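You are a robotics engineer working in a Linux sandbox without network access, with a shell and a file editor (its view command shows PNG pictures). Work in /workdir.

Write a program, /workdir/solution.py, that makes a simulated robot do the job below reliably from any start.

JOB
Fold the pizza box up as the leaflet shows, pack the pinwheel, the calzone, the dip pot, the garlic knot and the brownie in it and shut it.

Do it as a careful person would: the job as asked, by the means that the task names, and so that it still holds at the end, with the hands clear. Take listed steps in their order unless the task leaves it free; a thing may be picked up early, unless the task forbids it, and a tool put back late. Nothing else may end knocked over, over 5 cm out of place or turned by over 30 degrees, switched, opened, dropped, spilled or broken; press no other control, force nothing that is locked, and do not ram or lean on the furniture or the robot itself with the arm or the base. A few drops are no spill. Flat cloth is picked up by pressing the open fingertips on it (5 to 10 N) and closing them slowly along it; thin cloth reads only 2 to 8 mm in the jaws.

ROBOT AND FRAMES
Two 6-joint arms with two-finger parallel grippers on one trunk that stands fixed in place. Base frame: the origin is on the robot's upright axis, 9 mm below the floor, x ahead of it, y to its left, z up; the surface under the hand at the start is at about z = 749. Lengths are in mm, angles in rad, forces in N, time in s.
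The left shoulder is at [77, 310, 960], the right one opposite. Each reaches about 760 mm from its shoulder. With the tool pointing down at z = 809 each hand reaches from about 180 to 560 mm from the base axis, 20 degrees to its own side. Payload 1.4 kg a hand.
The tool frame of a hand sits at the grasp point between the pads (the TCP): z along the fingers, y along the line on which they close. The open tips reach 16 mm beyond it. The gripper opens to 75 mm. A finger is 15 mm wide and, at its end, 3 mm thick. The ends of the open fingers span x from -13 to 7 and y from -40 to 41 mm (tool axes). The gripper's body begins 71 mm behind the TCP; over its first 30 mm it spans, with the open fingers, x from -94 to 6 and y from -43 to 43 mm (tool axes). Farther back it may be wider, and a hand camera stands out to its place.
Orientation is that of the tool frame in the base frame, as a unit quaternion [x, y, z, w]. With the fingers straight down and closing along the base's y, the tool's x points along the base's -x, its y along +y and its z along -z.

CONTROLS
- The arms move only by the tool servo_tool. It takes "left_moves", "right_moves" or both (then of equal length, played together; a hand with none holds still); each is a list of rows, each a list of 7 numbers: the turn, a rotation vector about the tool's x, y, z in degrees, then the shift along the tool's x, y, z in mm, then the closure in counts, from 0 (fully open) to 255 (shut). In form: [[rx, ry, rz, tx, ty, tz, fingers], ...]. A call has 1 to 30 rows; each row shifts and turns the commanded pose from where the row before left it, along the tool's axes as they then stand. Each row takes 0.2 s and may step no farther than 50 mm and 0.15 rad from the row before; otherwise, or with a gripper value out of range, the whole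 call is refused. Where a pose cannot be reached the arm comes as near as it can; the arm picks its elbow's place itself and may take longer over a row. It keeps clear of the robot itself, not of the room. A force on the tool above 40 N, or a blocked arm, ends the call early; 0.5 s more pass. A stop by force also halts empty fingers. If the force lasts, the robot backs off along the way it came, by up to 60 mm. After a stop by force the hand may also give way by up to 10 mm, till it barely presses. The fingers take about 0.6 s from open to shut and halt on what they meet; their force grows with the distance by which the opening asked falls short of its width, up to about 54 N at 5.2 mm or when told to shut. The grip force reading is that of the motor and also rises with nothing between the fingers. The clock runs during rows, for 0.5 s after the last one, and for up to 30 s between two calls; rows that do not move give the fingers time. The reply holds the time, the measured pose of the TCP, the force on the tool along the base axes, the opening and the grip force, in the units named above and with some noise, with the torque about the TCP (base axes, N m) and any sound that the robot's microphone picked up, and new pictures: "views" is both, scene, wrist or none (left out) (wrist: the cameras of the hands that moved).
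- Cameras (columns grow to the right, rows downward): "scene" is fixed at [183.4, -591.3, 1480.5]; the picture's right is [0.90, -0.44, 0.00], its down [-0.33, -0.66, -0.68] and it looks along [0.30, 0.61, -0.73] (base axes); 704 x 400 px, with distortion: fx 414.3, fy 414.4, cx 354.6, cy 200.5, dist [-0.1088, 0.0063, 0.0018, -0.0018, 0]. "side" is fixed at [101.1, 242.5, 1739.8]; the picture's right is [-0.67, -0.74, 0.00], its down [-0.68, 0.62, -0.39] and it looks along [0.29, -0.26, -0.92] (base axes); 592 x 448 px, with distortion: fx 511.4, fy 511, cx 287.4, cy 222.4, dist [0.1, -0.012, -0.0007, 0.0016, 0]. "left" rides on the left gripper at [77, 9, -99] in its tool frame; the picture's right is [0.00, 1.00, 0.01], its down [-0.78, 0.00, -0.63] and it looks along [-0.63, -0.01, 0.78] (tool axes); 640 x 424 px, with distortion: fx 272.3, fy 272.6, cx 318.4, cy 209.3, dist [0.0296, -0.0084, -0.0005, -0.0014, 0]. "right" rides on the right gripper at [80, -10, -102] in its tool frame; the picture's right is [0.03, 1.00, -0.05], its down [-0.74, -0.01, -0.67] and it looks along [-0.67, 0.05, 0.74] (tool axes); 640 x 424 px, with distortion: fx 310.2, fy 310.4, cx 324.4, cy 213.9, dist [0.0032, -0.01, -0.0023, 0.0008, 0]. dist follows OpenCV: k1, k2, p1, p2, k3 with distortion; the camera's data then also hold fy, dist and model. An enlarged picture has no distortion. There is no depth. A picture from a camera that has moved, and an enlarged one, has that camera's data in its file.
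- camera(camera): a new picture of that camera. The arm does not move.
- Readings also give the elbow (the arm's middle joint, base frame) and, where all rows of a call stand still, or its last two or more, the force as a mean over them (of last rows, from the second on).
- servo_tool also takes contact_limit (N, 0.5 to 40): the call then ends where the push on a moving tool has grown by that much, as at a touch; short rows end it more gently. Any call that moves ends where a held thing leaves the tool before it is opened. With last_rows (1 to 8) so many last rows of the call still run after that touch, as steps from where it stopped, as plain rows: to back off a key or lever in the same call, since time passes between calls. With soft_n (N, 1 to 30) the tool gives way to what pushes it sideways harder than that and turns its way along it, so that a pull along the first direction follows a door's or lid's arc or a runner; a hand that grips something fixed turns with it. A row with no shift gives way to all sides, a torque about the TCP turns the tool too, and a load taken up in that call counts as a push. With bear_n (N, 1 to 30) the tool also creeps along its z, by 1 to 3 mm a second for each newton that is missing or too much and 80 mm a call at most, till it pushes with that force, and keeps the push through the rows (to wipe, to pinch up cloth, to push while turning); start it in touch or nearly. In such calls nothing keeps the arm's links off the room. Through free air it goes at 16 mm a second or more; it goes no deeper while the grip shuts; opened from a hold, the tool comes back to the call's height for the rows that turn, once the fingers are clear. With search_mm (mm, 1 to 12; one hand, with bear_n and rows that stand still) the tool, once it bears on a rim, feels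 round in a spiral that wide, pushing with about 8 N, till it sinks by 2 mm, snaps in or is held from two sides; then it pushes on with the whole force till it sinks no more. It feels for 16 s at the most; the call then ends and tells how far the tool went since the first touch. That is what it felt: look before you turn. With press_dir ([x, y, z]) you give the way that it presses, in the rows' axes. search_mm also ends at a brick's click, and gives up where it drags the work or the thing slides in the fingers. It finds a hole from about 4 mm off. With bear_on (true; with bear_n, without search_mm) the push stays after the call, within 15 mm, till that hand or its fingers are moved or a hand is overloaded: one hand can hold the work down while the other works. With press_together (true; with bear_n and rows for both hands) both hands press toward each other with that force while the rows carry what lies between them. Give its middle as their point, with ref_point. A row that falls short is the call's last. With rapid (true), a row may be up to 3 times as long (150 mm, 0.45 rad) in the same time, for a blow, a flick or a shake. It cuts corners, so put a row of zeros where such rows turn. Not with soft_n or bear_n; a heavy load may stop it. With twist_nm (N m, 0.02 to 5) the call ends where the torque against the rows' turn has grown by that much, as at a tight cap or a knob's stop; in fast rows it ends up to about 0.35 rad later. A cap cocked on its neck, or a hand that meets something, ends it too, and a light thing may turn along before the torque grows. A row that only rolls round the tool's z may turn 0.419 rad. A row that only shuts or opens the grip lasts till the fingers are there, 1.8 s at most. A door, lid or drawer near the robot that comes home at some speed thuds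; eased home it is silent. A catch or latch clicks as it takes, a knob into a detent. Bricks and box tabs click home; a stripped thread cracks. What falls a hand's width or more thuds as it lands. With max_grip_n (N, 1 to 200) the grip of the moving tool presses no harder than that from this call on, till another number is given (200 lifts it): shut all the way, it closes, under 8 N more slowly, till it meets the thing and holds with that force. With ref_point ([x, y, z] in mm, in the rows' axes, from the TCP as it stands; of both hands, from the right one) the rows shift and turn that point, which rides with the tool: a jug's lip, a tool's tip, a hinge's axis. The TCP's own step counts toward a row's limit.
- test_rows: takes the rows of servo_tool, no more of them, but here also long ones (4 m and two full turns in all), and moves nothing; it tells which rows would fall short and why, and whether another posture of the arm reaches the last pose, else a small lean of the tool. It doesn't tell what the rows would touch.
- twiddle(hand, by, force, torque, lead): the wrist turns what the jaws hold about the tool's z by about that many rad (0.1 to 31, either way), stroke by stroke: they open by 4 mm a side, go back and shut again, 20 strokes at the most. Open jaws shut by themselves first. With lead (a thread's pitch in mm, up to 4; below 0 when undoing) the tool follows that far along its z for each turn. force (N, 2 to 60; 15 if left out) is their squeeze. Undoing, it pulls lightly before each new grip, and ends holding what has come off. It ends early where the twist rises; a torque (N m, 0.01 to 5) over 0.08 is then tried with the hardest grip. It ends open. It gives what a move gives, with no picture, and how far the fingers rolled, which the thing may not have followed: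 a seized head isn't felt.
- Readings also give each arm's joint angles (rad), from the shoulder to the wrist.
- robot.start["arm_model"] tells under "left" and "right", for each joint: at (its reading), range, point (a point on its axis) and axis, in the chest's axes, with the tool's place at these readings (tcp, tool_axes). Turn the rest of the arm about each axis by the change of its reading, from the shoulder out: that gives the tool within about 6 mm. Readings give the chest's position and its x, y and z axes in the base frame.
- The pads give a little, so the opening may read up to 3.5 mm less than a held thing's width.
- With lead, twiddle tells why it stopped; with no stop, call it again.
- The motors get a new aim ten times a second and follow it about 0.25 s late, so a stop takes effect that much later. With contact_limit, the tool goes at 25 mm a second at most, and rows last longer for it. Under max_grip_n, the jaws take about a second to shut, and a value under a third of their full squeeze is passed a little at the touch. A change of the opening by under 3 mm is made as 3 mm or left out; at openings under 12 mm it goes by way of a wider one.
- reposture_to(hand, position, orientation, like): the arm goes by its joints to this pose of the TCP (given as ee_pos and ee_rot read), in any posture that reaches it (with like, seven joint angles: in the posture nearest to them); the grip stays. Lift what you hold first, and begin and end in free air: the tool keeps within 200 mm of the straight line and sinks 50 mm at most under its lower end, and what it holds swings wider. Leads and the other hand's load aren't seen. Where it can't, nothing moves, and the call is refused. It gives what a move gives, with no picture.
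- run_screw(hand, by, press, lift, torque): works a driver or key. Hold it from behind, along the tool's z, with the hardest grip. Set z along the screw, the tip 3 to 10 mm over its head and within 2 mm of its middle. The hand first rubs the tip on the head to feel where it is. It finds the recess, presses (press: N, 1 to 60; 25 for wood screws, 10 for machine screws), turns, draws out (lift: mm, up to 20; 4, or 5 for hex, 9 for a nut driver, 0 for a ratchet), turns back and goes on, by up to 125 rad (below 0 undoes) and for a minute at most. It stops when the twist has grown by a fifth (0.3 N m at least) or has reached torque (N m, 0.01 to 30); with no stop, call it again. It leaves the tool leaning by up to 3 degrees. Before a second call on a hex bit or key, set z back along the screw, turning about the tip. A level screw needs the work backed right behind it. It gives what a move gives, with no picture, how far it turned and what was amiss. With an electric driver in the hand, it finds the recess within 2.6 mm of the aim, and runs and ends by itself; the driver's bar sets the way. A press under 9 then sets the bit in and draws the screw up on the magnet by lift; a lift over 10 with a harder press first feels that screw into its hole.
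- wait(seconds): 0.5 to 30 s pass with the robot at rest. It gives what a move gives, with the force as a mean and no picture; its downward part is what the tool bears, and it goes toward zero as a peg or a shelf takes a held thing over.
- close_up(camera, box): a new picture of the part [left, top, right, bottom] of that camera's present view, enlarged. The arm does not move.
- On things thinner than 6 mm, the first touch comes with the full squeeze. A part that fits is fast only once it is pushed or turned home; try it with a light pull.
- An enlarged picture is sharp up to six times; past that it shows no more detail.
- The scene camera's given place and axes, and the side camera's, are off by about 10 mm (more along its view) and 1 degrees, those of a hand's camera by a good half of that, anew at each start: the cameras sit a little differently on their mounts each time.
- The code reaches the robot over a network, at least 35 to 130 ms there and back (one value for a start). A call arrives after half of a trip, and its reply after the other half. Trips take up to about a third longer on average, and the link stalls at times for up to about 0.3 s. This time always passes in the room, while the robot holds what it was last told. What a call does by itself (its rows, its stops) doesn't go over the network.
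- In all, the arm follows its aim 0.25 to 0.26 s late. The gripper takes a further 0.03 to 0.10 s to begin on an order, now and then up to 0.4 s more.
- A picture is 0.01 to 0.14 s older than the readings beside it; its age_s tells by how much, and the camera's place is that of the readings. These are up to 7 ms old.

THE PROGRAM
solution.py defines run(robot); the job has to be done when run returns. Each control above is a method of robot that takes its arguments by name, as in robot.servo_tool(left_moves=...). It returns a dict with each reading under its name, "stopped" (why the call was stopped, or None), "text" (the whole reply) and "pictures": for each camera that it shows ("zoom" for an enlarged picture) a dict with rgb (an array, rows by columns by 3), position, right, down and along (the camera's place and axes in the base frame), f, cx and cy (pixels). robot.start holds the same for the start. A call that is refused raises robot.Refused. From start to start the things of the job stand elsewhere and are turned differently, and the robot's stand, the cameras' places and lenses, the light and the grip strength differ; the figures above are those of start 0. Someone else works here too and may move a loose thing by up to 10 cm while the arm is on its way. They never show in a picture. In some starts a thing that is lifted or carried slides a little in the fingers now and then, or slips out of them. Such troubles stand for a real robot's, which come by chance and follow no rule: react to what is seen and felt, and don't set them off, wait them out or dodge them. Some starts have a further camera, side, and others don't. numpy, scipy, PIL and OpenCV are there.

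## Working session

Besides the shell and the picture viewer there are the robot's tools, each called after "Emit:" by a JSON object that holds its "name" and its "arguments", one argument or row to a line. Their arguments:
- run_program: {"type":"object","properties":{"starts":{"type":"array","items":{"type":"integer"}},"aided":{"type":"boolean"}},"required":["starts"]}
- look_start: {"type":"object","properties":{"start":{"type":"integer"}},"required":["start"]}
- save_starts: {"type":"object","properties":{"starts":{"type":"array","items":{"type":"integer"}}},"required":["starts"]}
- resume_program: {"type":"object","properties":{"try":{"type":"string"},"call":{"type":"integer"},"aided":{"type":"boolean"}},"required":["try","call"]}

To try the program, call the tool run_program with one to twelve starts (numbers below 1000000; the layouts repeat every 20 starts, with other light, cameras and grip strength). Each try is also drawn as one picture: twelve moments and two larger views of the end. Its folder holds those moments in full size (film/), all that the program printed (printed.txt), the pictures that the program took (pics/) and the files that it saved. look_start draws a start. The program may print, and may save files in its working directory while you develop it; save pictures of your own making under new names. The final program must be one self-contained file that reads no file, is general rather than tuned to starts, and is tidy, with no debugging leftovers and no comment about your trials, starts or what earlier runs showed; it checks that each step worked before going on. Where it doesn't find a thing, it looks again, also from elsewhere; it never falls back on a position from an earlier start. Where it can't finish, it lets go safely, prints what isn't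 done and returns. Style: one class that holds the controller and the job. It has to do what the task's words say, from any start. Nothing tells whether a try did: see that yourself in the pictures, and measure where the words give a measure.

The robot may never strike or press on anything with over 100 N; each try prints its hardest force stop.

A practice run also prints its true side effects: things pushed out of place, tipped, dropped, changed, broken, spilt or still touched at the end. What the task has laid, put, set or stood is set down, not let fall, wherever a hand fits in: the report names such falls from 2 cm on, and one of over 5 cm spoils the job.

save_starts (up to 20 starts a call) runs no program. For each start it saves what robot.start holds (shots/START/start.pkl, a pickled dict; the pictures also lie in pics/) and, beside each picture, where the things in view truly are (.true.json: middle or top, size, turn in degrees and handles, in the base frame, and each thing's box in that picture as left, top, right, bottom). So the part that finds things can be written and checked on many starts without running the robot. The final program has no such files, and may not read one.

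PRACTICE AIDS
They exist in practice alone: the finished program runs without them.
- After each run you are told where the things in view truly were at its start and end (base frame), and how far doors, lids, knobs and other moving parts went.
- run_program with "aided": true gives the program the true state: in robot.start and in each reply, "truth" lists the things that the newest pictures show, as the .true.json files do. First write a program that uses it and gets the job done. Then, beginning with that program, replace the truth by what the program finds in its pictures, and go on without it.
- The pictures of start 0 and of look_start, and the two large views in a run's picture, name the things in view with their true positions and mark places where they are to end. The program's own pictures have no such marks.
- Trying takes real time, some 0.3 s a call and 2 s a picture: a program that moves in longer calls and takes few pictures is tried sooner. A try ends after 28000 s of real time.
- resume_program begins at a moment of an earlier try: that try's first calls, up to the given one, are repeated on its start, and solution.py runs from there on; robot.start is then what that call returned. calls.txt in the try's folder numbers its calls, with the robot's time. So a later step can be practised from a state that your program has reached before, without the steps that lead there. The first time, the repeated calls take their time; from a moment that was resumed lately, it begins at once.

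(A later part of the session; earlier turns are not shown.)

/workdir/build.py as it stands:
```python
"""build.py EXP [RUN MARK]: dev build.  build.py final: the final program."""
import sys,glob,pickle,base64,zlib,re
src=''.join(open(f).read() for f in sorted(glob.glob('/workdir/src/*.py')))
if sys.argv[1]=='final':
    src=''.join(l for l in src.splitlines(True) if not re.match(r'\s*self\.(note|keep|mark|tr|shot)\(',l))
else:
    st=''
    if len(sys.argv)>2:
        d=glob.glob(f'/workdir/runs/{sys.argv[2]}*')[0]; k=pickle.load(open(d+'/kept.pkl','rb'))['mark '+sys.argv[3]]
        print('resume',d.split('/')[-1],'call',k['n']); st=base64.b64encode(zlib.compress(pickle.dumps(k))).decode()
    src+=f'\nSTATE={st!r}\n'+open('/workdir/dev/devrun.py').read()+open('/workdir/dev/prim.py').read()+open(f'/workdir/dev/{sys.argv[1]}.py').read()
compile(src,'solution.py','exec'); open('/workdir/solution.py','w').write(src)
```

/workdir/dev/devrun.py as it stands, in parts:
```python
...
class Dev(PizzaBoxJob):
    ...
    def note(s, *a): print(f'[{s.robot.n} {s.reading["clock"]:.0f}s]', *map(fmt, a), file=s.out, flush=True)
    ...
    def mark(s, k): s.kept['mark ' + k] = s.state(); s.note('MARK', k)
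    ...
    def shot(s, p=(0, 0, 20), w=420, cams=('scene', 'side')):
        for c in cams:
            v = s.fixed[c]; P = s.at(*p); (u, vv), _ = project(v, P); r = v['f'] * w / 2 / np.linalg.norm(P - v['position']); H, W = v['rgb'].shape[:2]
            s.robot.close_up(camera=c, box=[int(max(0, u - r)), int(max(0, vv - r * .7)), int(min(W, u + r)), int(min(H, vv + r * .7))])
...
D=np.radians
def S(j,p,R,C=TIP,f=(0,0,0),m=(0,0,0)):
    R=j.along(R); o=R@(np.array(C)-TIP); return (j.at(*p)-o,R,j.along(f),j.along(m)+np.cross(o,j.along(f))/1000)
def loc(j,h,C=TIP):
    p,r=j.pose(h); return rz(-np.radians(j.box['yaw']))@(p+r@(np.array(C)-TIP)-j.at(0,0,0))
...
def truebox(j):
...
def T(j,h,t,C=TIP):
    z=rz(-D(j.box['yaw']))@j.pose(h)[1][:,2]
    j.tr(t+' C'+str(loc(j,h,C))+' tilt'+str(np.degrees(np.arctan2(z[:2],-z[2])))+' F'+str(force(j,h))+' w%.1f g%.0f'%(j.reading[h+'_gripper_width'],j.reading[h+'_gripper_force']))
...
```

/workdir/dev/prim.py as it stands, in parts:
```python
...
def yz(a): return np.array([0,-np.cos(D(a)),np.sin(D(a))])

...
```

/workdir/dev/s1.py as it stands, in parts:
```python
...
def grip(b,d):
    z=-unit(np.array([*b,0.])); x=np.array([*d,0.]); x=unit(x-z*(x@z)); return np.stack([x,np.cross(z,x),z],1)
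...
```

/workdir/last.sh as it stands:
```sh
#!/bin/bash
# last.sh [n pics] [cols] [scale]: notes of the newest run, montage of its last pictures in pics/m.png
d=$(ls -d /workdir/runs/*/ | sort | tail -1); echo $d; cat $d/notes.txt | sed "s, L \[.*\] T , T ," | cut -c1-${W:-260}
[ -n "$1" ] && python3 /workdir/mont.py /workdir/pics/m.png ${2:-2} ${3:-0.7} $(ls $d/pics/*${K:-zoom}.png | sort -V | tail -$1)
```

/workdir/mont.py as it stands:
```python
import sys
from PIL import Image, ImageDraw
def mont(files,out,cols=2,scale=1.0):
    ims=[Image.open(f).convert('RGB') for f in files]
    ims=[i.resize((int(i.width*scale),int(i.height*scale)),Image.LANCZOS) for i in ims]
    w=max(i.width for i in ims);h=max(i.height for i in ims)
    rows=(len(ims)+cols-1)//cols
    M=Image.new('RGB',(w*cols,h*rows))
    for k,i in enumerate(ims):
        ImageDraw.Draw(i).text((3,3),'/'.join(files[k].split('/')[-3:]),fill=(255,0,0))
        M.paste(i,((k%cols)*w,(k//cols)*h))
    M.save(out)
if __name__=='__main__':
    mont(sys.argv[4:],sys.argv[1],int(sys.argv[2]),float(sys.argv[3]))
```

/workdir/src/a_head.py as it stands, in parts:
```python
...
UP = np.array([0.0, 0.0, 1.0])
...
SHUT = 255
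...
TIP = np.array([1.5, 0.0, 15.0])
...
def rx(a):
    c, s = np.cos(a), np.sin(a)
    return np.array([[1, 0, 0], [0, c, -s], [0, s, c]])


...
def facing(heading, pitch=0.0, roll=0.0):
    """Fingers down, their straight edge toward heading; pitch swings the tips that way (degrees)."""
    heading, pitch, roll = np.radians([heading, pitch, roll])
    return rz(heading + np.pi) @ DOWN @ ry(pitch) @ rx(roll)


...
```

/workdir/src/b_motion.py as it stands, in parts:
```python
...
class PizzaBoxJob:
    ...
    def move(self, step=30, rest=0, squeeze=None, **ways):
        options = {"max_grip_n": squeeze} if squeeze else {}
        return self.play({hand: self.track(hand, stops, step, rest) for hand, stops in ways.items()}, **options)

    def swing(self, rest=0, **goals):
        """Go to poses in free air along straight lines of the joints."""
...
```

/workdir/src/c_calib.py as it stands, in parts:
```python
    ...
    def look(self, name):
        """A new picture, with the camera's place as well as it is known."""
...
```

```bash
cd /workdir && cat > dev/x3.py <<'EOF'
def lidpt(b,l,u,off=0,x=0):
    return np.array([x,101.5,1.5])+51.1*yz(180-b)+u*yz(180-b-l)+off*yz(270-b-l)
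def experiment(j):
    h='left'; C=TIP; j.grip[h]=SHUT; RL=lambda a:rx(D(a))@facing(180)
    truebox(j)
    j.swing(left=S(j,(20,420,220),RL(-60))[:2])
    j.move(step=30,left=[S(j,(20,400,110),RL(-80)),S(j,lidpt(28,12,130,20,20),RL(-80))])
    j.move(step=20,left=[S(j,lidpt(b,12,120,3,20),RL(min(-45,b-120))) for b in (30,45,60,75,90)]+[S(j,lidpt(90,20,120,3,20),RL(-45))]); j.look('scene'); T(j,h,'up'); j.shot((0,50,80),500)
    r='right'; p=loc(j,r); j.move(rest=2,right=[S(j,p+2*UP,RL(0))]); j.grip[r]=120; j.move(rest=2,step=15,right=[S(j,p+2*UP,RL(0))]); 
    j.move(step=15,right=[S(j,(0,-100,70),RL(0))]); j.grip[r]=SHUT
    j.move(step=15,rest=1,right=[S(j,(0,-130,70),RL(20)),S(j,(0,-120,30),RL(45)),S(j,(0,-105,30),RL(45))]); T(j,r,'stop')
    for ls in ((30,40,50),(60,68)):
        j.move(step=10,rest=1,left=[S(j,lidpt(90,l,120,3,20),RL(-45),f=(0,-1,0)) for l in ls]); j.look('scene'); T(j,h,'over')
    j.shot((0,0,60),450); j.mark('over')
EOF
python3 build.py x3 037 flap
```

```text
resume 037_start7 call 494
```

Emit:
{"name": "resume_program", "arguments": {
  "try": "037_start7",
  "call": 494,
  "aided": true
}}

```text
start 7: the program ran to its end; ended at 664 s after 4 calls; force stops 0; side effects: pizza box front is still touched; pizza box inner is still touched; picture: runs/038_start7/film.png
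truly, at the start (base frame, mm): pizza box middle [386.0, -83.0, 740.0], turned 7.0 degrees; pinwheel middle [600.0, 184.0, 751.0], turned -176.0 degrees; pizza box inside top [386.0, -82.0, 741.0], turned 7.0 degrees; calzone middle [612.0, 118.0, 755.0], turned 172.0 degrees; dip pot middle [587.0, -102.0, 753.0], turned -140.0 degrees; garlic knot middle [599.0, -34.0, 755.0], turned -100.0 degrees; brownie middle [594.0, 47.0, 754.0], turned 64.0 degrees; pizza box left side middle [265.0, -99.0, 740.0], turned to 0.0 degrees (shut 90.0, open 0.0); pizza box left front ear middle [281.0, -225.0, 740.0], turned to -0.0 degrees (shut 90.0, open 0.0); pizza box lid middle [355.0, 164.0, 740.0], turned to 0.0 degrees (shut 90.0, open 0.0); pizza box left lid wing middle [243.0, 153.0, 740.0], turned to 0.0 degrees (shut 90.0, open 0.0); pizza box front wall middle [402.0, -210.0, 740.0], turned to -0.0 degrees (shut 90.0, open 0.0); pizza box back wall middle [370.0, 43.0, 740.0], turned to -0.0 degrees (shut 90.0, open 0.0); pizza box wall top middle [406.0, -238.0, 740.0], turned to -0.0 degrees (shut 90.0, open 0.0); pizza box left back ear middle [249.0, 27.0, 740.0], turned to 0.0 degrees (shut 90.0, open 0.0); pizza box inner wall middle [409.0, -267.0, 740.0], turned to 0.0 degrees (shut 90.0, open 0.0)
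truly, at the end (base frame, mm): pizza box middle [358.0, -140.0, 740.0], turned 13.0 degrees; pinwheel middle [601.0, 184.0, 751.0], turned -176.0 degrees; pizza box inside top [357.0, -138.0, 741.0], turned 13.0 degrees; calzone middle [613.0, 118.0, 755.0], turned 173.0 degrees; dip pot middle [589.0, -102.0, 753.0], turned -140.0 degrees; garlic knot middle [601.0, -34.0, 755.0], turned -99.0 degrees; brownie middle [595.0, 47.0, 754.0], turned 64.0 degrees; pizza box inner wall middle [380.0, -232.0, 767.0], turned to 102.3 degrees (shut 90.0, open 0.0); pizza box front wall middle [381.0, -239.0, 765.0], turned to 89.7 degrees (shut 90.0, open 0.0); pizza box wall top middle [381.0, -235.0, 791.0], turned to 78.2 degrees (shut 90.0, open 0.0); pizza box left front ear middle [315.0, -251.0, 765.0], turned to 89.6 degrees (shut 90.0, open 0.0); pizza box right front ear middle [505.0, -216.0, 764.0], turned to -68.8 degrees (shut 90.0, open 0.0); pizza box right side middle [453.0, -117.0, 765.0], turned to 87.1 degrees (shut 90.0, open 0.0); pizza box left side middle [264.0, -162.0, 765.0], turned to 90.3 degrees (shut 90.0, open 0.0); pizza box lid flap middle [289.0, 148.0, 904.0], turned to 57.8 degrees (shut 90.0, open 0.0); pizza box right back ear middle [402.0, -27.0, 767.0], turned to 87.6 degrees (shut 90.0, open 0.0)
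truly, parts that move: pizza box left side turns from 90 (shut) to 0 (open) degrees: 0 at the start, 0 to 90.3 on the way, 90.3 at the end; pizza box left front ear turns from 90 (shut) to 0 (open) degrees: -0 at the start, -0 to 89.6 on the way, 89.6 at the end; pizza box lid turns from 90 (shut) to 0 (open) degrees: 0 at the start, -1.1 to 31.4 on the way, 12.2 at the end; pizza box left lid wing turns from 90 (shut) to 0 (open) degrees: 0 at the start, -1.3 to 152.6 on the way, 88.3 at the end; pizza box front wall turns from 90 (shut) to 0 (open) degrees: -0 at the start, -0 to 89.7 on the way, 89.7 at the end; pizza box back wall turns from 90 (shut) to 0 (open) degrees: -0 at the start, -0 to -0 on the way, -0 at the end; pizza box wall top turns from 90 (shut) to 0 (open) degrees: -0 at the start, -0 to 78.2 on the way, 78.2 at the end; pizza box left back ear turns from 90 (shut) to 0 (open) degrees: 0 at the start, 0 to 89.5 on the way, 89.5 at the end
```

```bash
cd /workdir && ./last.sh 4 2 0.8
```

```text
/workdir/runs/038_start7/
[498 663s]     j.move(step=30,left=[S(j,(20,400,110),RL(-80)),S(j,lidpt(28,12,130,20,20),RL(-80))])
    return self.play({hand: self.track(hand, stops, step, rest) for hand, stops in ways.items()}, **options)
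    raise Trouble(verdict[verdict.find("("):])
<run_path>.Trouble: (row 4: the arm would meet the robot's body; short by 6.0 mm and 0.035 rad; another posture of the arm reaches the last pose)
```

View /workdir/pics/m.png

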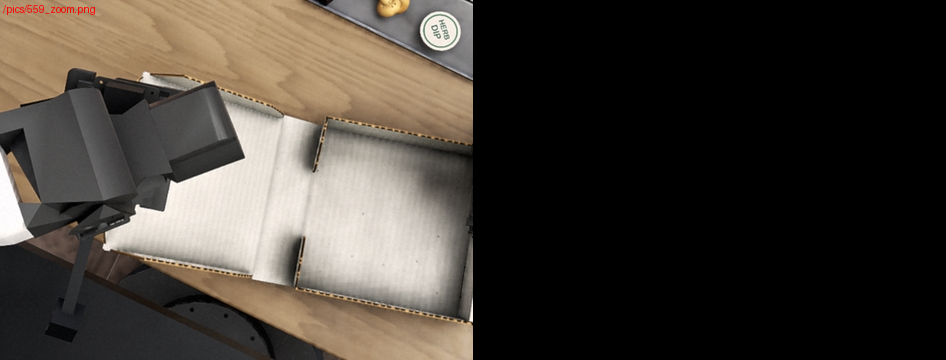

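```bash
cd /workdir && sed -i 's/S(j,(20,420,220),RL(-60))/S(j,(70,400,240),RL(-60))/; s/S(j,(20,400,110),RL(-80)),S(j,lidpt(28,12,130,20,20),RL(-80))/S(j,(70,370,125),RL(-80)),S(j,lidpt(28,12,140,15,50),RL(-80))/; s/lidpt(b,12,120,3,20)/lidpt(b,12,120,3,40)/' dev/x3.py && python3 build.py x3 037 flap
```

```text
resume 037_start7 call 494
```

Emit:
{"name": "resume_program", "arguments": {
  "try": "037_start7",
  "call": 494,
  "aided": true
}}

```text
start 7: the program ran to its end; ended at 684 s after 26 calls; force stops 0; side effects: pizza box flap is still touched; picture: runs/039_start7/film.png
truly, at the start (base frame, mm): pizza box middle [386.0, -83.0, 740.0], turned 7.0 degrees; pinwheel middle [600.0, 184.0, 751.0], turned -176.0 degrees; pizza box inside top [386.0, -82.0, 741.0], turned 7.0 degrees; calzone middle [612.0, 118.0, 755.0], turned 172.0 degrees; dip pot middle [587.0, -102.0, 753.0], turned -140.0 degrees; garlic knot middle [599.0, -34.0, 755.0], turned -100.0 degrees; brownie middle [594.0, 47.0, 754.0], turned 64.0 degrees; pizza box left side middle [265.0, -99.0, 740.0], turned to 0.0 degrees (shut 90.0, open 0.0); pizza box left front ear middle [281.0, -225.0, 740.0], turned to -0.0 degrees (shut 90.0, open 0.0); pizza box lid middle [355.0, 164.0, 740.0], turned to 0.0 degrees (shut 90.0, open 0.0); pizza box left lid wing middle [243.0, 153.0, 740.0], turned to 0.0 degrees (shut 90.0, open 0.0); pizza box front wall middle [402.0, -210.0, 740.0], turned to -0.0 degrees (shut 90.0, open 0.0); pizza box back wall middle [370.0, 43.0, 740.0], turned to -0.0 degrees (shut 90.0, open 0.0); pizza box wall top middle [406.0, -238.0, 740.0], turned to -0.0 degrees (shut 90.0, open 0.0); pizza box left back ear middle [249.0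, 27.0, 740.0], turned to 0.0 degrees (shut 90.0, open 0.0); pizza box inner wall middle [409.0, -267.0, 740.0], turned to 0.0 degrees (shut 90.0, open 0.0)
truly, at the end (base frame, mm): pizza box middle [407.0, -375.0, 740.0], turned 8.0 degrees; pinwheel middle [601.0, 184.0, 751.0], turned -176.0 degrees; pizza box inside top [406.0, -373.0, 741.0], turned 8.0 degrees; calzone middle [613.0, 118.0, 755.0], turned 173.0 degrees; dip pot middle [589.0, -102.0, 753.0], turned -140.0 degrees; garlic knot middle [601.0, -34.0, 755.0], turned -99.0 degrees; brownie middle [595.0, 47.0, 754.0], turned 64.0 degrees; pizza box back wall middle [390.0, -254.0, 755.0], turned to 36.0 degrees (shut 90.0, open 0.0); pizza box lid middle [378.0, -172.0, 843.0], turned to 13.9 degrees (shut 90.0, open 0.0); pizza box left back ear middle [326.0, -287.0, 765.0], turned to 89.6 degrees (shut 90.0, open 0.0); pizza box right back ear middle [462.0, -267.0, 767.0], turned to 87.4 degrees (shut 90.0, open 0.0); pizza box lid flap middle [371.0, -116.0, 937.0], turned to 57.7 degrees (shut 90.0, open 0.0); pizza box right lid wing middle [471.0, -172.0, 859.0], turned to 89.2 degrees (shut 90.0, open 0.0); pizza box left lid wing middle [288.0, -197.0, 859.0], turned to 88.3 degrees (shut 90.0, open 0.0); pizza box left side middle [311.0, -388.0, 765.0], turned to 90.3 degrees (shut 90.0, open 0.0); pizza box right side middle [503.0, -361.0, 765.0], turned to 87.0 degrees (shut 90.0, open 0.0)
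truly, parts that move: pizza box left side turns from 90 (shut) to 0 (open) degrees: 0 at the start, 0 to 90.3 on the way, 90.3 at the end; pizza box left front ear turns from 90 (shut) to 0 (open) degrees: -0 at the start, -0 to 89.6 on the way, 89.6 at the end; pizza box lid turns from 90 (shut) to 0 (open) degrees: 0 at the start, 0 to 23 on the way, 13.9 at the end; pizza box left lid wing turns from 90 (shut) to 0 (open) degrees: 0 at the start, 0 to 88.3 on the way, 88.3 at the end; pizza box front wall turns from 90 (shut) to 0 (open) degrees: -0 at the start, -0 to 89.7 on the way, 89.5 at the end; pizza box back wall turns from 90 (shut) to 0 (open) degrees: -0 at the start, -0 to 46.6 on the way, 36 at the end; pizza box wall top turns from 90 (shut) to 0 (open) degrees: -0 at the start, -0 to 78.2 on the way, 78.1 at the end; pizza box left back ear turns from 90 (shut) to 0 (open) degrees: 0 at the start, 0 to 89.7 on the way, 89.6 at the end
```

```bash
cd /workdir && ./last.sh 4 2 0.8
```

```text
/workdir/runs/039_start7/
[499 666s] OUT OF RANGE left [  -4.2   60.9  140.6 -112.5   69.8  -90.7]
[502 671s] up C[ 22.3  68.4 170.2] tilt[  1.1 -45.1] F[ 0.1 -4.8 -3.2] w0.0 g39 hh132 T 358 -140 740 yaw 14   ns=90.3? fs=87.1? nfe=89.6 ffe=-68.8 fbe=87.6? front=89.7 wt=78.2 iw=102.2 lid=23.0 nw=88.3 fw=89.2 flap=57.7
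[512 678s] stop C[  -3.1 -107.7   31.6] tilt[-0.2 45.3] F[ 1.2  2.9 -2.5] w0.0 g39 hh215 T 394 -295 740 yaw 10   ns=90.3 fs=87.0 nfe=89.6? ffe=-68.8? nbe=89.7 fbe=87.6 front=89.5? wt=78.1? iw=100.9? bw=43.2 lid=14.6 nw=88.3 fw=89.2 flap=57.7
[515 681s] over C[ 26.4  13.  135.9] tilt[  1.9 -45.8] F[-0.2 -4.8 -2.9] w0.0 g38 hh150 T 397 -314 740 yaw 9   ns=90.3 fs=87.0 nfe=89.6? ffe=-68.8? nbe=89.7 fbe=87.5 front=89.5? wt=78.1? iw=100.9? bw=46.6 lid=15.6 nw=88.3 fw=89.2 flap=57.7
[518 683s] over C[ 28.2  -6.5 104.8] tilt[  1.5 -46.1] F[-0.3 -6.4 -4.5] w0.0 g38 hh121 T 407 -375 740 yaw 8   ns=90.3 fs=87.0 nfe=89.6? ffe=-68.8? nbe=89.6 fbe=87.4 front=89.5? wt=78.1? iw=100.9? bw=36.0 lid=13.9 nw=88.3 fw=89.2 flap=57.7
[520 683s] MARK over
```

View /workdir/pics/m.png

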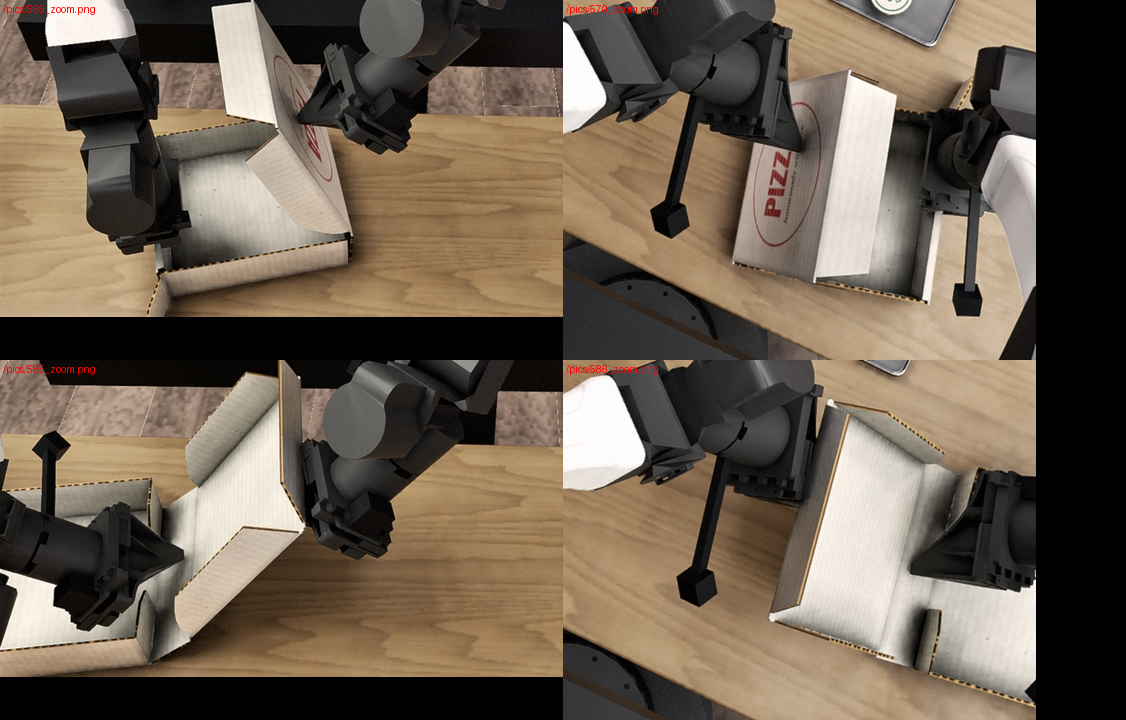

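```bash
cd /workdir && cat > dev/x3.py <<'EOF'
def lidpt(b,l,u,off=0,x=0):
    return np.array([x,101.5,1.5])+51.1*yz(180-b)+u*yz(180-b-l)+off*yz(270-b-l)
def experiment(j):
    h='left'; C=TIP; j.grip[h]=SHUT; RL=lambda a:rx(D(a))@facing(180)
    truebox(j)
    r='right'; p=loc(j,r); j.move(rest=2,right=[S(j,p+2*UP,RL(0))]); j.grip[r]=120; j.move(rest=2,step=15,right=[S(j,p+2*UP,RL(0))]); 
    j.move(step=15,right=[S(j,(0,-100,70),RL(0))]); j.grip[r]=SHUT
    j.move(step=15,rest=1,right=[S(j,(0,-130,70),RL(20)),S(j,(0,-120,40),RL(45)),S(j,(0,-105,40),RL(45))]); T(j,r,'stop')
    j.swing(left=S(j,(70,400,240),RL(-60))[:2])
    j.move(step=30,left=[S(j,(70,370,140),RL(-70)),S(j,lidpt(28,12,170,15,50),RL(-70))])
    j.move(step=20,left=[S(j,lidpt(b,12,u,3,x),RL(max(-65,min(-45,b-120)))) for b,u,x in ((30,170,40),(45,160,20),(60,150,0),(75,140,0),(90,130,0))]+[S(j,lidpt(90,20,130,3,0),RL(-45))]); j.look('scene'); T(j,h,'up'); j.shot((0,50,80),500)
    for ls in ((30,40,50),(60,68)):
        j.move(step=10,rest=1,left=[S(j,lidpt(90,l,130,3,0),RL(-45),f=(0,-1,0)) for l in ls]); j.look('scene'); T(j,h,'over')
    j.shot((0,0,60),450); j.mark('over')
EOF
python3 build.py x3 037 flap
```

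```text
resume 037_start7 call 494
```

Emit:
{"name": "resume_program", "arguments": {
  "try": "037_start7",
  "call": 494,
  "aided": true
}}

```text
start 7: the program ran to its end; ended at 683 s after 26 calls; force stops 0; side effects: pizza box front is still touched; pizza box lid is still touched; picture: runs/040_start7/film.png
truly, at the start (base frame, mm): pizza box middle [386.0, -83.0, 740.0], turned 7.0 degrees; pinwheel middle [600.0, 184.0, 751.0], turned -176.0 degrees; pizza box inside top [386.0, -82.0, 741.0], turned 7.0 degrees; calzone middle [612.0, 118.0, 755.0], turned 172.0 degrees; dip pot middle [587.0, -102.0, 753.0], turned -140.0 degrees; garlic knot middle [599.0, -34.0, 755.0], turned -100.0 degrees; brownie middle [594.0, 47.0, 754.0], turned 64.0 degrees; pizza box left side middle [265.0, -99.0, 740.0], turned to 0.0 degrees (shut 90.0, open 0.0); pizza box left front ear middle [281.0, -225.0, 740.0], turned to -0.0 degrees (shut 90.0, open 0.0); pizza box lid middle [355.0, 164.0, 740.0], turned to 0.0 degrees (shut 90.0, open 0.0); pizza box left lid wing middle [243.0, 153.0, 740.0], turned to 0.0 degrees (shut 90.0, open 0.0); pizza box front wall middle [402.0, -210.0, 740.0], turned to -0.0 degrees (shut 90.0, open 0.0); pizza box back wall middle [370.0, 43.0, 740.0], turned to -0.0 degrees (shut 90.0, open 0.0); pizza box wall top middle [406.0, -238.0, 740.0], turned to -0.0 degrees (shut 90.0, open 0.0); pizza box left back ear middle [249.0, 27.0, 740.0], turned to 0.0 degrees (shut 90.0, open 0.0); pizza box inner wall middle [409.0, -267.0, 740.0], turned to 0.0 degrees (shut 90.0, open 0.0)
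truly, at the end (base frame, mm): pizza box middle [363.0, -141.0, 740.0], turned 13.0 degrees; pinwheel middle [601.0, 184.0, 751.0], turned -176.0 degrees; pizza box inside top [363.0, -139.0, 741.0], turned 13.0 degrees; calzone middle [613.0, 118.0, 755.0], turned 173.0 degrees; dip pot middle [589.0, -102.0, 753.0], turned -140.0 degrees; garlic knot middle [601.0, -34.0, 755.0], turned -99.0 degrees; brownie middle [595.0, 47.0, 754.0], turned 64.0 degrees; pizza box wall top middle [386.0, -237.0, 791.0], turned to 78.1 degrees (shut 90.0, open 0.0); pizza box front wall middle [387.0, -240.0, 765.0], turned to 89.5 degrees (shut 90.0, open 0.0); pizza box inner wall middle [385.0, -233.0, 767.0], turned to 101.0 degrees (shut 90.0, open 0.0); pizza box lid middle [360.0, -127.0, 832.0], turned to 64.2 degrees (shut 90.0, open 0.0); pizza box lid flap middle [384.0, -230.0, 862.0], turned to 57.7 degrees (shut 90.0, open 0.0); pizza box right lid wing middle [452.0, -117.0, 815.0], turned to 89.2 degrees (shut 90.0, open 0.0); pizza box left lid wing middle [272.0, -160.0, 815.0], turned to 88.3 degrees (shut 90.0, open 0.0); pizza box right side middle [458.0, -118.0, 765.0], turned to 88.0 degrees (shut 90.0, open 0.0); pizza box right front ear middle [510.0, -217.0, 764.0], turned to -69.3 degrees (shut 90.0, open 0.0)
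truly, parts that move: pizza box left side turns from 90 (shut) to 0 (open) degrees: 0 at the start, 0 to 90.3 on the way, 90.3 at the end; pizza box left front ear turns from 90 (shut) to 0 (open) degrees: -0 at the start, -0 to 89.6 on the way, 89.6 at the end; pizza box lid turns from 90 (shut) to 0 (open) degrees: 0 at the start, 0 to 64.2 on the way, 64.2 at the end; pizza box left lid wing turns from 90 (shut) to 0 (open) degrees: 0 at the start, 0 to 88.3 on the way, 88.3 at the end; pizza box front wall turns from 90 (shut) to 0 (open) degrees: -0 at the start, -0 to 89.7 on the way, 89.5 at the end; pizza box back wall turns from 90 (shut) to 0 (open) degrees: -0 at the start, -0 to -0 on the way, -0 at the end; pizza box wall top turns from 90 (shut) to 0 (open) degrees: -0 at the start, -0 to 78.2 on the way, 78.1 at the end; pizza box left back ear turns from 90 (shut) to 0 (open) degrees: 0 at the start, 0 to 89.9 on the way, 89.9 at the end
```

```bash
cd /workdir && ./last.sh 4 2 0.8
```

```text
/workdir/runs/040_start7/
[503 666s] stop C[  -2.7 -106.9   39.2] tilt[-0.2 45.1] F[ 1.   2.1 -1.3] w0.0 g38 hh323 T 364 -141 740 yaw 13   ns=90.3 fs=87.1 nfe=89.6 ffe=-65.9 front=89.5 wt=78.1 iw=101.0 nw=88.3 flap=57.8
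[510 677s] up C[  1.5  65.3 173.4] tilt[  0.7 -44.9] F[ 0.1 -4.2 -2.6] w0.0 g37 hh210 T 362 -141 740 yaw 14   ns=90.3? fs=87.1? nfe=89.6 ffe=-67.8 nbe=89.9? front=89.5 wt=78.1 iw=101.0 lid=23.1 nw=88.3 fw=89.2 flap=57.7
[515 680s] over C[  4.5   8.4 140.7] tilt[  1.1 -45.3] F[-0.1 -6.3 -3.6] w0.0 g37 hh145 T 362 -141 740 yaw 14   ns=90.3? fs=87.1? nfe=89.6 ffe=-68.1 nbe=89.9? front=89.5 wt=78.1 iw=101.0 lid=46.3 nw=88.3 fw=89.2 flap=57.7
[518 682s] over C[  6.4 -14.3 108.9] tilt[  1.2 -45.9] F[-0.3 -6.9 -4.8] w0.0 g38 hh110 T 363 -141 740 yaw 13   ns=90.3? fs=88.0 nfe=89.6 ffe=-68.1? nbe=89.9? front=89.5 wt=78.1 iw=101.0 lid=64.2 nw=88.3 fw=89.2 flap=57.7
[520 682s] MARK over
```

View /workdir/pics/m.png

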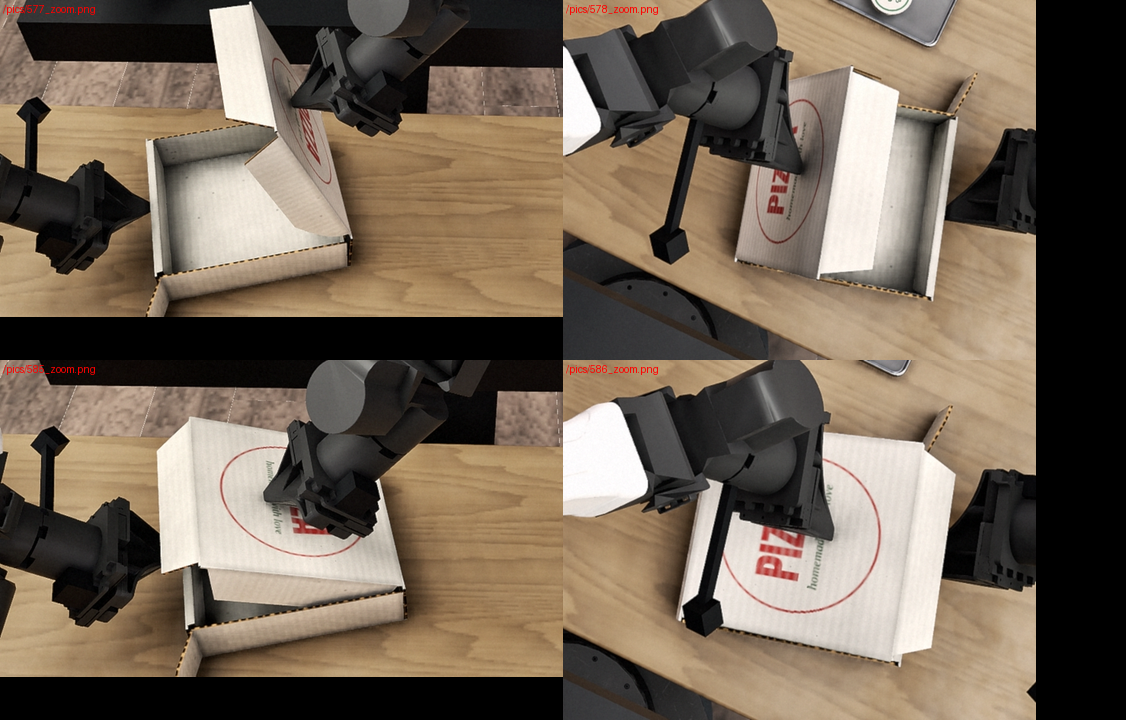

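```bash
cd /workdir && cat > dev/x3.py <<'EOF'
def lidpt(b,l,u,off=0,x=0):
    return np.array([x,101.5,1.5])+51.1*yz(180-b)+u*yz(180-b-l)+off*yz(270-b-l)
def experiment(j):
    h='left'; r='right'; RL=lambda a:rx(D(a))@facing(180); C=(1.5,-37.5,16)
    truebox(j)
    j.move(step=20,right=[S(j,(0,-165,50),RL(45))]); j.grip[r]=0
    j.move(step=20,rest=1,right=[S(j,(0,-200,130),RL(25),C),S(j,(0,-124,125),RL(17),C),S(j,(0,-124,80),RL(17),C)]); j.look('scene'); T(j,r,'took',C); j.shot((0,0,60),450)
    j.move(step=20,rest=1,left=[S(j,(0,20,130),RL(-45)),S(j,(0,125,80),RL(-45)),S(j,(0,120,42),RL(-45)),S(j,(0,106,42),RL(-45))]); T(j,h,'back'); j.mark('took')
    for y,z,f in ((-110,76,2),(-100,73,3.5),(-90,70,4.5),(-90,70,6)):
        j.move(step=5,rest=1,right=[S(j,(0,y,z),RL(15),C,(0,f,0))],left=[S(j,(0,105,42),RL(-45),f=(0,-f*.7,0))]); T(j,r,'push',C)
    j.shot((0,0,60),450); j.mark('pushed')
    j.move(step=5,rest=1,right=[S(j,(0,-90,58),RL(5),C,(0,5,0))]); T(j,r,'down',C)
    j.shot((0,0,60),450); j.mark('tucked')
EOF
python3 build.py x3 040 over
```

```text
resume 040_start7 call 520
```

Emit:
{"name": "resume_program", "arguments": {
  "try": "040_start7",
  "call": 520,
  "aided": true
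}}

```text
start 7: the program ran to its end; ended at 701 s after 24 calls; force stops 0; side effects: pizza box back is still touched; pizza box lid is still touched; pizza box flap is still touched; picture: runs/041_start7/film.png
truly, at the start (base frame, mm): pizza box middle [386.0, -83.0, 740.0], turned 7.0 degrees; pinwheel middle [600.0, 184.0, 751.0], turned -176.0 degrees; pizza box inside top [386.0, -82.0, 741.0], turned 7.0 degrees; calzone middle [612.0, 118.0, 755.0], turned 172.0 degrees; dip pot middle [587.0, -102.0, 753.0], turned -140.0 degrees; garlic knot middle [599.0, -34.0, 755.0], turned -100.0 degrees; brownie middle [594.0, 47.0, 754.0], turned 64.0 degrees; pizza box left side middle [265.0, -99.0, 740.0], turned to 0.0 degrees (shut 90.0, open 0.0); pizza box left front ear middle [281.0, -225.0, 740.0], turned to -0.0 degrees (shut 90.0, open 0.0); pizza box lid middle [355.0, 164.0, 740.0], turned to 0.0 degrees (shut 90.0, open 0.0); pizza box left lid wing middle [243.0, 153.0, 740.0], turned to 0.0 degrees (shut 90.0, open 0.0); pizza box front wall middle [402.0, -210.0, 740.0], turned to -0.0 degrees (shut 90.0, open 0.0); pizza box back wall middle [370.0, 43.0, 740.0], turned to -0.0 degrees (shut 90.0, open 0.0); pizza box wall top middle [406.0, -238.0, 740.0], turned to -0.0 degrees (shut 90.0, open 0.0); pizza box left back ear middle [249.0, 27.0, 740.0], turned to 0.0 degrees (shut 90.0, open 0.0); pizza box inner wall middle [409.0, -267.0, 740.0], turned to 0.0 degrees (shut 90.0, open 0.0)
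truly, at the end (base frame, mm): pizza box middle [363.0, -135.0, 766.0], turned 14.0 degrees; pinwheel middle [601.0, 184.0, 751.0], turned -176.0 degrees; pizza box inside top [363.0, -133.0, 767.0], turned 14.0 degrees; calzone middle [613.0, 118.0, 755.0], turned 173.0 degrees; dip pot middle [589.0, -102.0, 753.0], turned -140.0 degrees; garlic knot middle [601.0, -34.0, 755.0], turned -99.0 degrees; brownie middle [595.0, 47.0, 754.0], turned 64.0 degrees; pizza box wall top middle [382.0, -215.0, 841.0], turned to 78.1 degrees (shut 90.0, open 0.0); pizza box lid flap middle [383.0, -217.0, 845.0], turned to 54.0 degrees (shut 90.0, open 0.0); pizza box back wall middle [338.0, -32.0, 764.0], turned to 86.9 degrees (shut 90.0, open 0.0); pizza box inner wall middle [383.0, -217.0, 817.0], turned to 100.9 degrees (shut 90.0, open 0.0); pizza box front wall middle [385.0, -224.0, 817.0], turned to 89.5 degrees (shut 90.0, open 0.0); pizza box right back ear middle [406.0, -20.0, 766.0], turned to 89.4 degrees (shut 90.0, open 0.0); pizza box left back ear middle [273.0, -52.0, 765.0], turned to 89.4 degrees (shut 90.0, open 0.0); pizza box lid middle [358.0, -112.0, 822.0], turned to 87.2 degrees (shut 90.0, open 0.0); pizza box left lid wing middle [270.0, -144.0, 805.0], turned to 88.1 degrees (shut 90.0, open 0.0)
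truly, parts that move: pizza box left side turns from 90 (shut) to 0 (open) degrees: 0 at the start, 0 to 90.3 on the way, 90.3 at the end; pizza box left front ear turns from 90 (shut) to 0 (open) degrees: -0 at the start, -0 to -0 on the way, -0 at the end; pizza box lid turns from 90 (shut) to 0 (open) degrees: 0 at the start, 0 to 87.2 on the way, 87.2 at the end; pizza box left lid wing turns from 90 (shut) to 0 (open) degrees: 0 at the start, 0 to 88.3 on the way, 88.1 at the end; pizza box front wall turns from 90 (shut) to 0 (open) degrees: -0 at the start, -0 to 89.7 on the way, 89.5 at the end; pizza box back wall turns from 90 (shut) to 0 (open) degrees: -0 at the start, -0 to 90.5 on the way, 86.9 at the end; pizza box wall top turns from 90 (shut) to 0 (open) degrees: -0 at the start, -0 to 78.2 on the way, 78.1 at the end; pizza box left back ear turns from 90 (shut) to 0 (open) degrees: 0 at the start, 0 to 90 on the way, 89.4 at the end
```

```bash
cd /workdir && ./last.sh 6 2 0.7
```

```text
/workdir/runs/041_start7/
[526 688s] took C[  -6.5 -124.6   81.7] tilt[-1.2 17.5] F[ 0.1  2.  -8.6] w75.0 g0 hh35 T 365 -143 740 yaw 13   ns=90.3 fs=88.3 ffe=-69.3? front=89.5 wt=78.1 iw=101.0 lid=71.0 nw=88.3 fw=89.2 flap=57.7
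[530 692s] back C[  4.8 113.7  38.9] tilt[  0.4 -44. ] F[-0.9 -6.6 -5.9] w0.0 g37 hh175 T 365 -144 740 yaw 14   ns=90.3? fs=88.3? ffe=-69.3? nbe=90.0 fbe=90.0 front=89.5 wt=78.1 iw=101.0 bw=90.5 lid=71.1 nw=88.3 fw=89.2? flap=57.7
[530 692s] MARK took
[532 693s] push C[  -6.5 -111.    81.1] tilt[-1.3 16.4] F[ 0.7  3.8 -8.4] w75.0 g0 hh152 T 364 -140 740 yaw 14   ns=90.3? fs=88.3? ffe=-69.3? nbe=89.9 fbe=89.6 front=89.5 wt=78.1 iw=101.0 bw=90.0 lid=71.1 nw=88.3 fw=89.2? flap=56.8
[534 695s] push C[  -6.7 -105.4   78.6] tilt[-1.2 16.3] F[ -0.2   8.  -15.6] w75.0 g0 hh151 T 364 -139 740 yaw 14   ns=90.3? fs=88.3? ffe=-69.3? nbe=89.4 fbe=89.2 front=89.5 wt=78.1 iw=101.0 bw=85.8 lid=76.5 nw=88.3 fw=89.2? flap=55.7
[536 697s] push C[ -6.5 -99.7  76.5] tilt[-1.2 16.4] F[ -0.3  10.7 -18.6] w75.0 g0 hh148 T 364 -138 752 yaw 14 tilt 7  ns=90.3? fs=88.3? ffe=-69.3? nbe=89.4 fbe=89.3 front=89.5 wt=78.1 iw=100.9 bw=86.6 lid=82.9 nw=88.2 fw=89.2? flap=55.1
[538 698s] push C[ -6.6 -98.3  76.3] tilt[-1.2 16.8] F[ -0.3  12.1 -18.5] w75.0 g0 hh148 T 364 -138 754 yaw 14 tilt 8  ns=90.3? fs=88.3? ffe=-69.3? nbe=89.4 fbe=89.3 front=89.5 wt=78.1 iw=100.9 bw=86.7 lid=83.8 nw=88.2 fw=89.2? flap=55.5
[540 698s] MARK pushed
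[542 701s] down C[ -6.3 -91.3  85.5] tilt[-0.7 12.5] F[ -0.8  12.1 -38.4] w75.3 g2 hh146 T 363 -135 766 yaw 14 tilt 15  ns=90.3? fs=88.3? ffe=-69.3? nbe=89.4 fbe=89.4 front=89.5 wt=78.1 iw=100.9 bw=86.9 lid=87.2 nw=88.1 fw=89.2? flap=54.0
[544 701s] MARK tucked
```

View /workdir/pics/m.png

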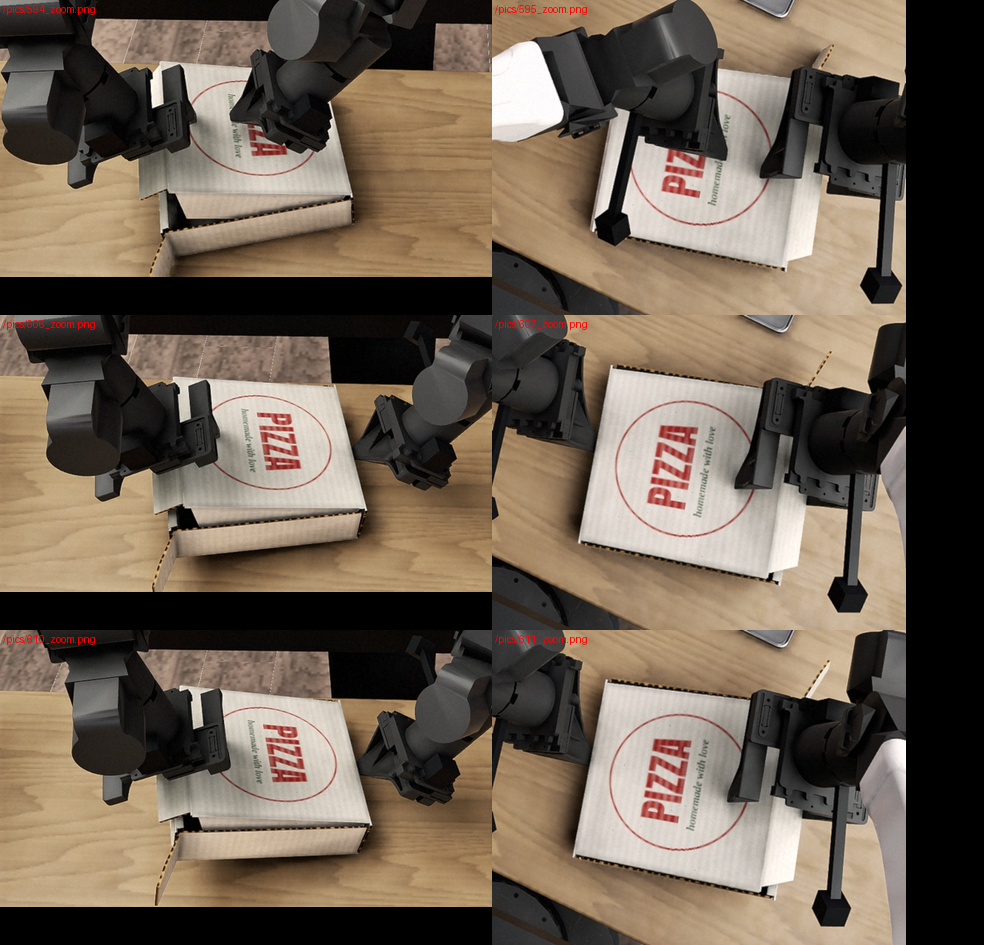

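```bash
cd /workdir && cat >> dev/prim.py <<'EOF'
def lidpt(b,l,u,off=0,x=0):
    return np.array([x,101.5,1.5])+51.1*yz(180-b)+u*yz(180-b-l)+off*yz(270-b-l)
def flappt(a,b,r,off=3): return lidpt(90,90-a,192.9)+r*yz(a-b)+off*yz(90+a-b)
RL=lambda a:rx(D(a))@facing(180)
EOF
cat > dev/x3.py <<'EOF'
def experiment(j):
    h='left'; r='right'
    truebox(j)
    j.move(step=20,right=[S(j,(0,-150,50),RL(45)),S(j,(0,-150,145),RL(40)),S(j,flappt(26,58,27,15),RL(40))])
    j.move(step=8,rest=1,right=[S(j,flappt(a,58,27),RL(40)) for a in (26,21,17)]); j.look('scene'); T(j,r,'took'); j.shot((0,0,60),450)
    j.move(step=20,rest=1,left=[S(j,(0,20,130),RL(-45)),S(j,(0,125,80),RL(-10)),S(j,(0,120,35),RL(-10)),S(j,(0,108,35),RL(-10))]); T(j,h,'back'); j.mark('took')
    for b,f in ((70,2),(82,4),(94,5.5),(105,6.5)):
        j.move(step=5,rest=1,right=[S(j,flappt(17,b,27),RL(40),f=(0,f,0))],left=[S(j,(0,108,35),RL(-10),f=(0,-f*.7,0))]); T(j,r,'push'); j.note(loc(j,h))
    j.shot((0,0,60),450); j.mark('pushed')
    j.move(step=5,rest=1,right=[S(j,flappt(10,103,27),RL(40),f=(0,6.5,0))]); T(j,r,'down')
    j.shot((0,0,60),450); j.mark('tucked')
EOF
python3 build.py x3 040 over
```

```text
resume 040_start7 call 520
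```

Emit:
{"name": "resume_program", "arguments": {
  "try": "040_start7",
  "call": 520,
  "aided": true
}}

```text
start 7: the program ran to its end; ended at 701 s after 24 calls; force stops 0; side effects: pizza box back is still touched; pizza box flap is still touched; picture: runs/042_start7/film.png
truly, at the start (base frame, mm): pizza box middle [386.0, -83.0, 740.0], turned 7.0 degrees; pinwheel middle [600.0, 184.0, 751.0], turned -176.0 degrees; pizza box inside top [386.0, -82.0, 741.0], turned 7.0 degrees; calzone middle [612.0, 118.0, 755.0], turned 172.0 degrees; dip pot middle [587.0, -102.0, 753.0], turned -140.0 degrees; garlic knot middle [599.0, -34.0, 755.0], turned -100.0 degrees; brownie middle [594.0, 47.0, 754.0], turned 64.0 degrees; pizza box left side middle [265.0, -99.0, 740.0], turned to 0.0 degrees (shut 90.0, open 0.0); pizza box left front ear middle [281.0, -225.0, 740.0], turned to -0.0 degrees (shut 90.0, open 0.0); pizza box lid middle [355.0, 164.0, 740.0], turned to 0.0 degrees (shut 90.0, open 0.0); pizza box left lid wing middle [243.0, 153.0, 740.0], turned to 0.0 degrees (shut 90.0, open 0.0); pizza box front wall middle [402.0, -210.0, 740.0], turned to -0.0 degrees (shut 90.0, open 0.0); pizza box back wall middle [370.0, 43.0, 740.0], turned to -0.0 degrees (shut 90.0, open 0.0); pizza box wall top middle [406.0, -238.0, 740.0], turned to -0.0 degrees (shut 90.0, open 0.0); pizza box left back ear middle [249.0, 27.0, 740.0], turned to 0.0 degrees (shut 90.0, open 0.0); pizza box inner wall middle [409.0, -267.0, 740.0], turned to 0.0 degrees (shut 90.0, open 0.0)
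truly, at the end (base frame, mm): pizza box middle [360.0, -137.0, 740.0], turned 12.0 degrees; pinwheel middle [601.0, 184.0, 751.0], turned -176.0 degrees; calzone middle [613.0, 118.0, 755.0], turned 173.0 degrees; dip pot middle [589.0, -102.0, 753.0], turned -140.0 degrees; garlic knot middle [601.0, -34.0, 755.0], turned -99.0 degrees; brownie middle [595.0, 47.0, 754.0], turned 64.0 degrees; pizza box lid flap middle [379.0, -224.0, 807.0], turned to 97.5 degrees (shut 90.0, open 0.0); pizza box wall top middle [381.0, -233.0, 791.0], turned to 78.1 degrees (shut 90.0, open 0.0); pizza box back wall middle [338.0, -37.0, 765.0], turned to 89.7 degrees (shut 90.0, open 0.0); pizza box inner wall middle [380.0, -229.0, 767.0], turned to 100.9 degrees (shut 90.0, open 0.0); pizza box front wall middle [382.0, -236.0, 765.0], turned to 89.5 degrees (shut 90.0, open 0.0); pizza box lid middle [358.0, -130.0, 810.0], turned to 78.9 degrees (shut 90.0, open 0.0); pizza box right front ear middle [504.0, -218.0, 764.0], turned to -67.0 degrees (shut 90.0, open 0.0); pizza box right lid wing middle [450.0, -118.0, 790.0], turned to 89.2 degrees (shut 90.0, open 0.0); pizza box left lid wing middle [270.0, -157.0, 791.0], turned to 88.3 degrees (shut 90.0, open 0.0); pizza box right side middle [455.0, -116.0, 765.0], turned to 88.6 degrees (shut 90.0, open 0.0)
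truly, parts that move: pizza box left side turns from 90 (shut) to 0 (open) degrees: 0 at the start, 0 to 90.3 on the way, 90.3 at the end; pizza box left front ear turns from 90 (shut) to 0 (open) degrees: -0 at the start, -0 to -0 on the way, -0 at the end; pizza box lid turns from 90 (shut) to 0 (open) degrees: 0 at the start, 0 to 78.9 on the way, 78.9 at the end; pizza box left lid wing turns from 90 (shut) to 0 (open) degrees: 0 at the start, 0 to 88.3 on the way, 88.3 at the end; pizza box front wall turns from 90 (shut) to 0 (open) degrees: -0 at the start, -0 to 89.5 on the way, 89.5 at the end; pizza box back wall turns from 90 (shut) to 0 (open) degrees: -0 at the start, -0 to 90.5 on the way, 89.7 at the end; pizza box wall top turns from 90 (shut) to 0 (open) degrees: -0 at the start, -0 to 78.1 on the way, 78.1 at the end; pizza box left back ear turns from 90 (shut) to 0 (open) degrees: 0 at the start, 0 to 90 on the way, 89.9 at the end
```

```bash
cd /workdir && ./last.sh 6 2 0.7
```

```text
/workdir/runs/042_start7/
[526 688s] took C[  -3.2 -104.4   95.5] tilt[-0.9 40.4] F[ 0.1  1.  -4.1] w0.0 g38 hh87 T 364 -141 740 yaw 13   ns=90.3 fs=88.3 ffe=-69.3? front=89.5 wt=78.1 iw=101.0 bw=90.5? lid=70.8 nw=88.3 fw=89.2 flap=61.6
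[530 692s] back C[  7.8 112.8  34.1] tilt[  1.2 -10.2] F[-1.7 -0.4 -3.1] w0.0 g37 hh189 T 364 -141 740 yaw 13   ns=90.3? fs=88.3? ffe=-69.3? nbe=90.0 fbe=90.0 front=89.5 wt=78.1 iw=101.0 bw=90.5 lid=70.8 nw=88.3? fw=89.2 flap=61.6
[530 692s] MARK took
[532 694s] push C[ -4.  -98.6  94.2] tilt[-0.7 41.6] F[ 1.2  3.5 -2.9] w0.0 g38 hh186 T 362 -136 740 yaw 13   ns=90.3? fs=88.3? ffe=-69.3? nbe=90.0 fbe=89.9 front=89.5 wt=78.1 iw=101.0 bw=90.3 lid=71.1 nw=88.3? fw=89.2 flap=63.2
[532 694s] [  7.9 110.   35.9]
[534 695s] push C[ -6.  -93.3  91. ] tilt[-1.5 41.7] F[ 0.4  5.5 -5.3] w0.0 g38 hh181 T 361 -136 740 yaw 13   ns=90.3? fs=88.3? ffe=-69.3? nbe=89.9 fbe=89.7 front=89.5 wt=78.1 iw=101.0 bw=90.1 lid=70.8 nw=88.3? fw=89.2 flap=76.6
[534 695s] [  7.8 109.1  36.1]
[536 696s] push C[ -7.4 -87.3  88.3] tilt[-2.  41.8] F[ 0.9  6.2 -4.1] w0.0 g39 hh175 T 360 -137 740 yaw 12   ns=90.3? fs=88.3? ffe=-69.3? nbe=89.9 fbe=89.6 front=89.5 wt=78.1 iw=101.0 bw=90.0 lid=73.4 nw=88.3? fw=89.2 flap=86.4
[536 696s] [  7.8 108.8  36.3]
[538 698s] push C[ -5.7 -85.3  88.2] tilt[-1.1 41.5] F[ 0.6  8.5 -5.3] w0.0 g38 hh173 T 360 -137 740 yaw 12   ns=90.3? fs=88.3? ffe=-69.3? nbe=89.9 fbe=89.6 front=89.5 wt=78.1 iw=100.9 bw=90.0 lid=77.2 nw=88.3? fw=89.2 flap=83.3
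[538 698s] [  7.8 108.6  36.4]
[540 698s] MARK pushed
[542 700s] down C[ -9.9 -85.7  64.3] tilt[-2.  41.9] F[ 0.6  7.4 -5.6] w0.0 g39 hh182 T 360 -137 740 yaw 12   ns=90.3? fs=88.3? ffe=-67.0 nbe=89.9 fbe=89.6 front=89.5 wt=78.1 iw=100.9 bw=89.7 lid=78.9 nw=88.3? fw=89.2? flap=97.3
[544 700s] MARK tucked
```

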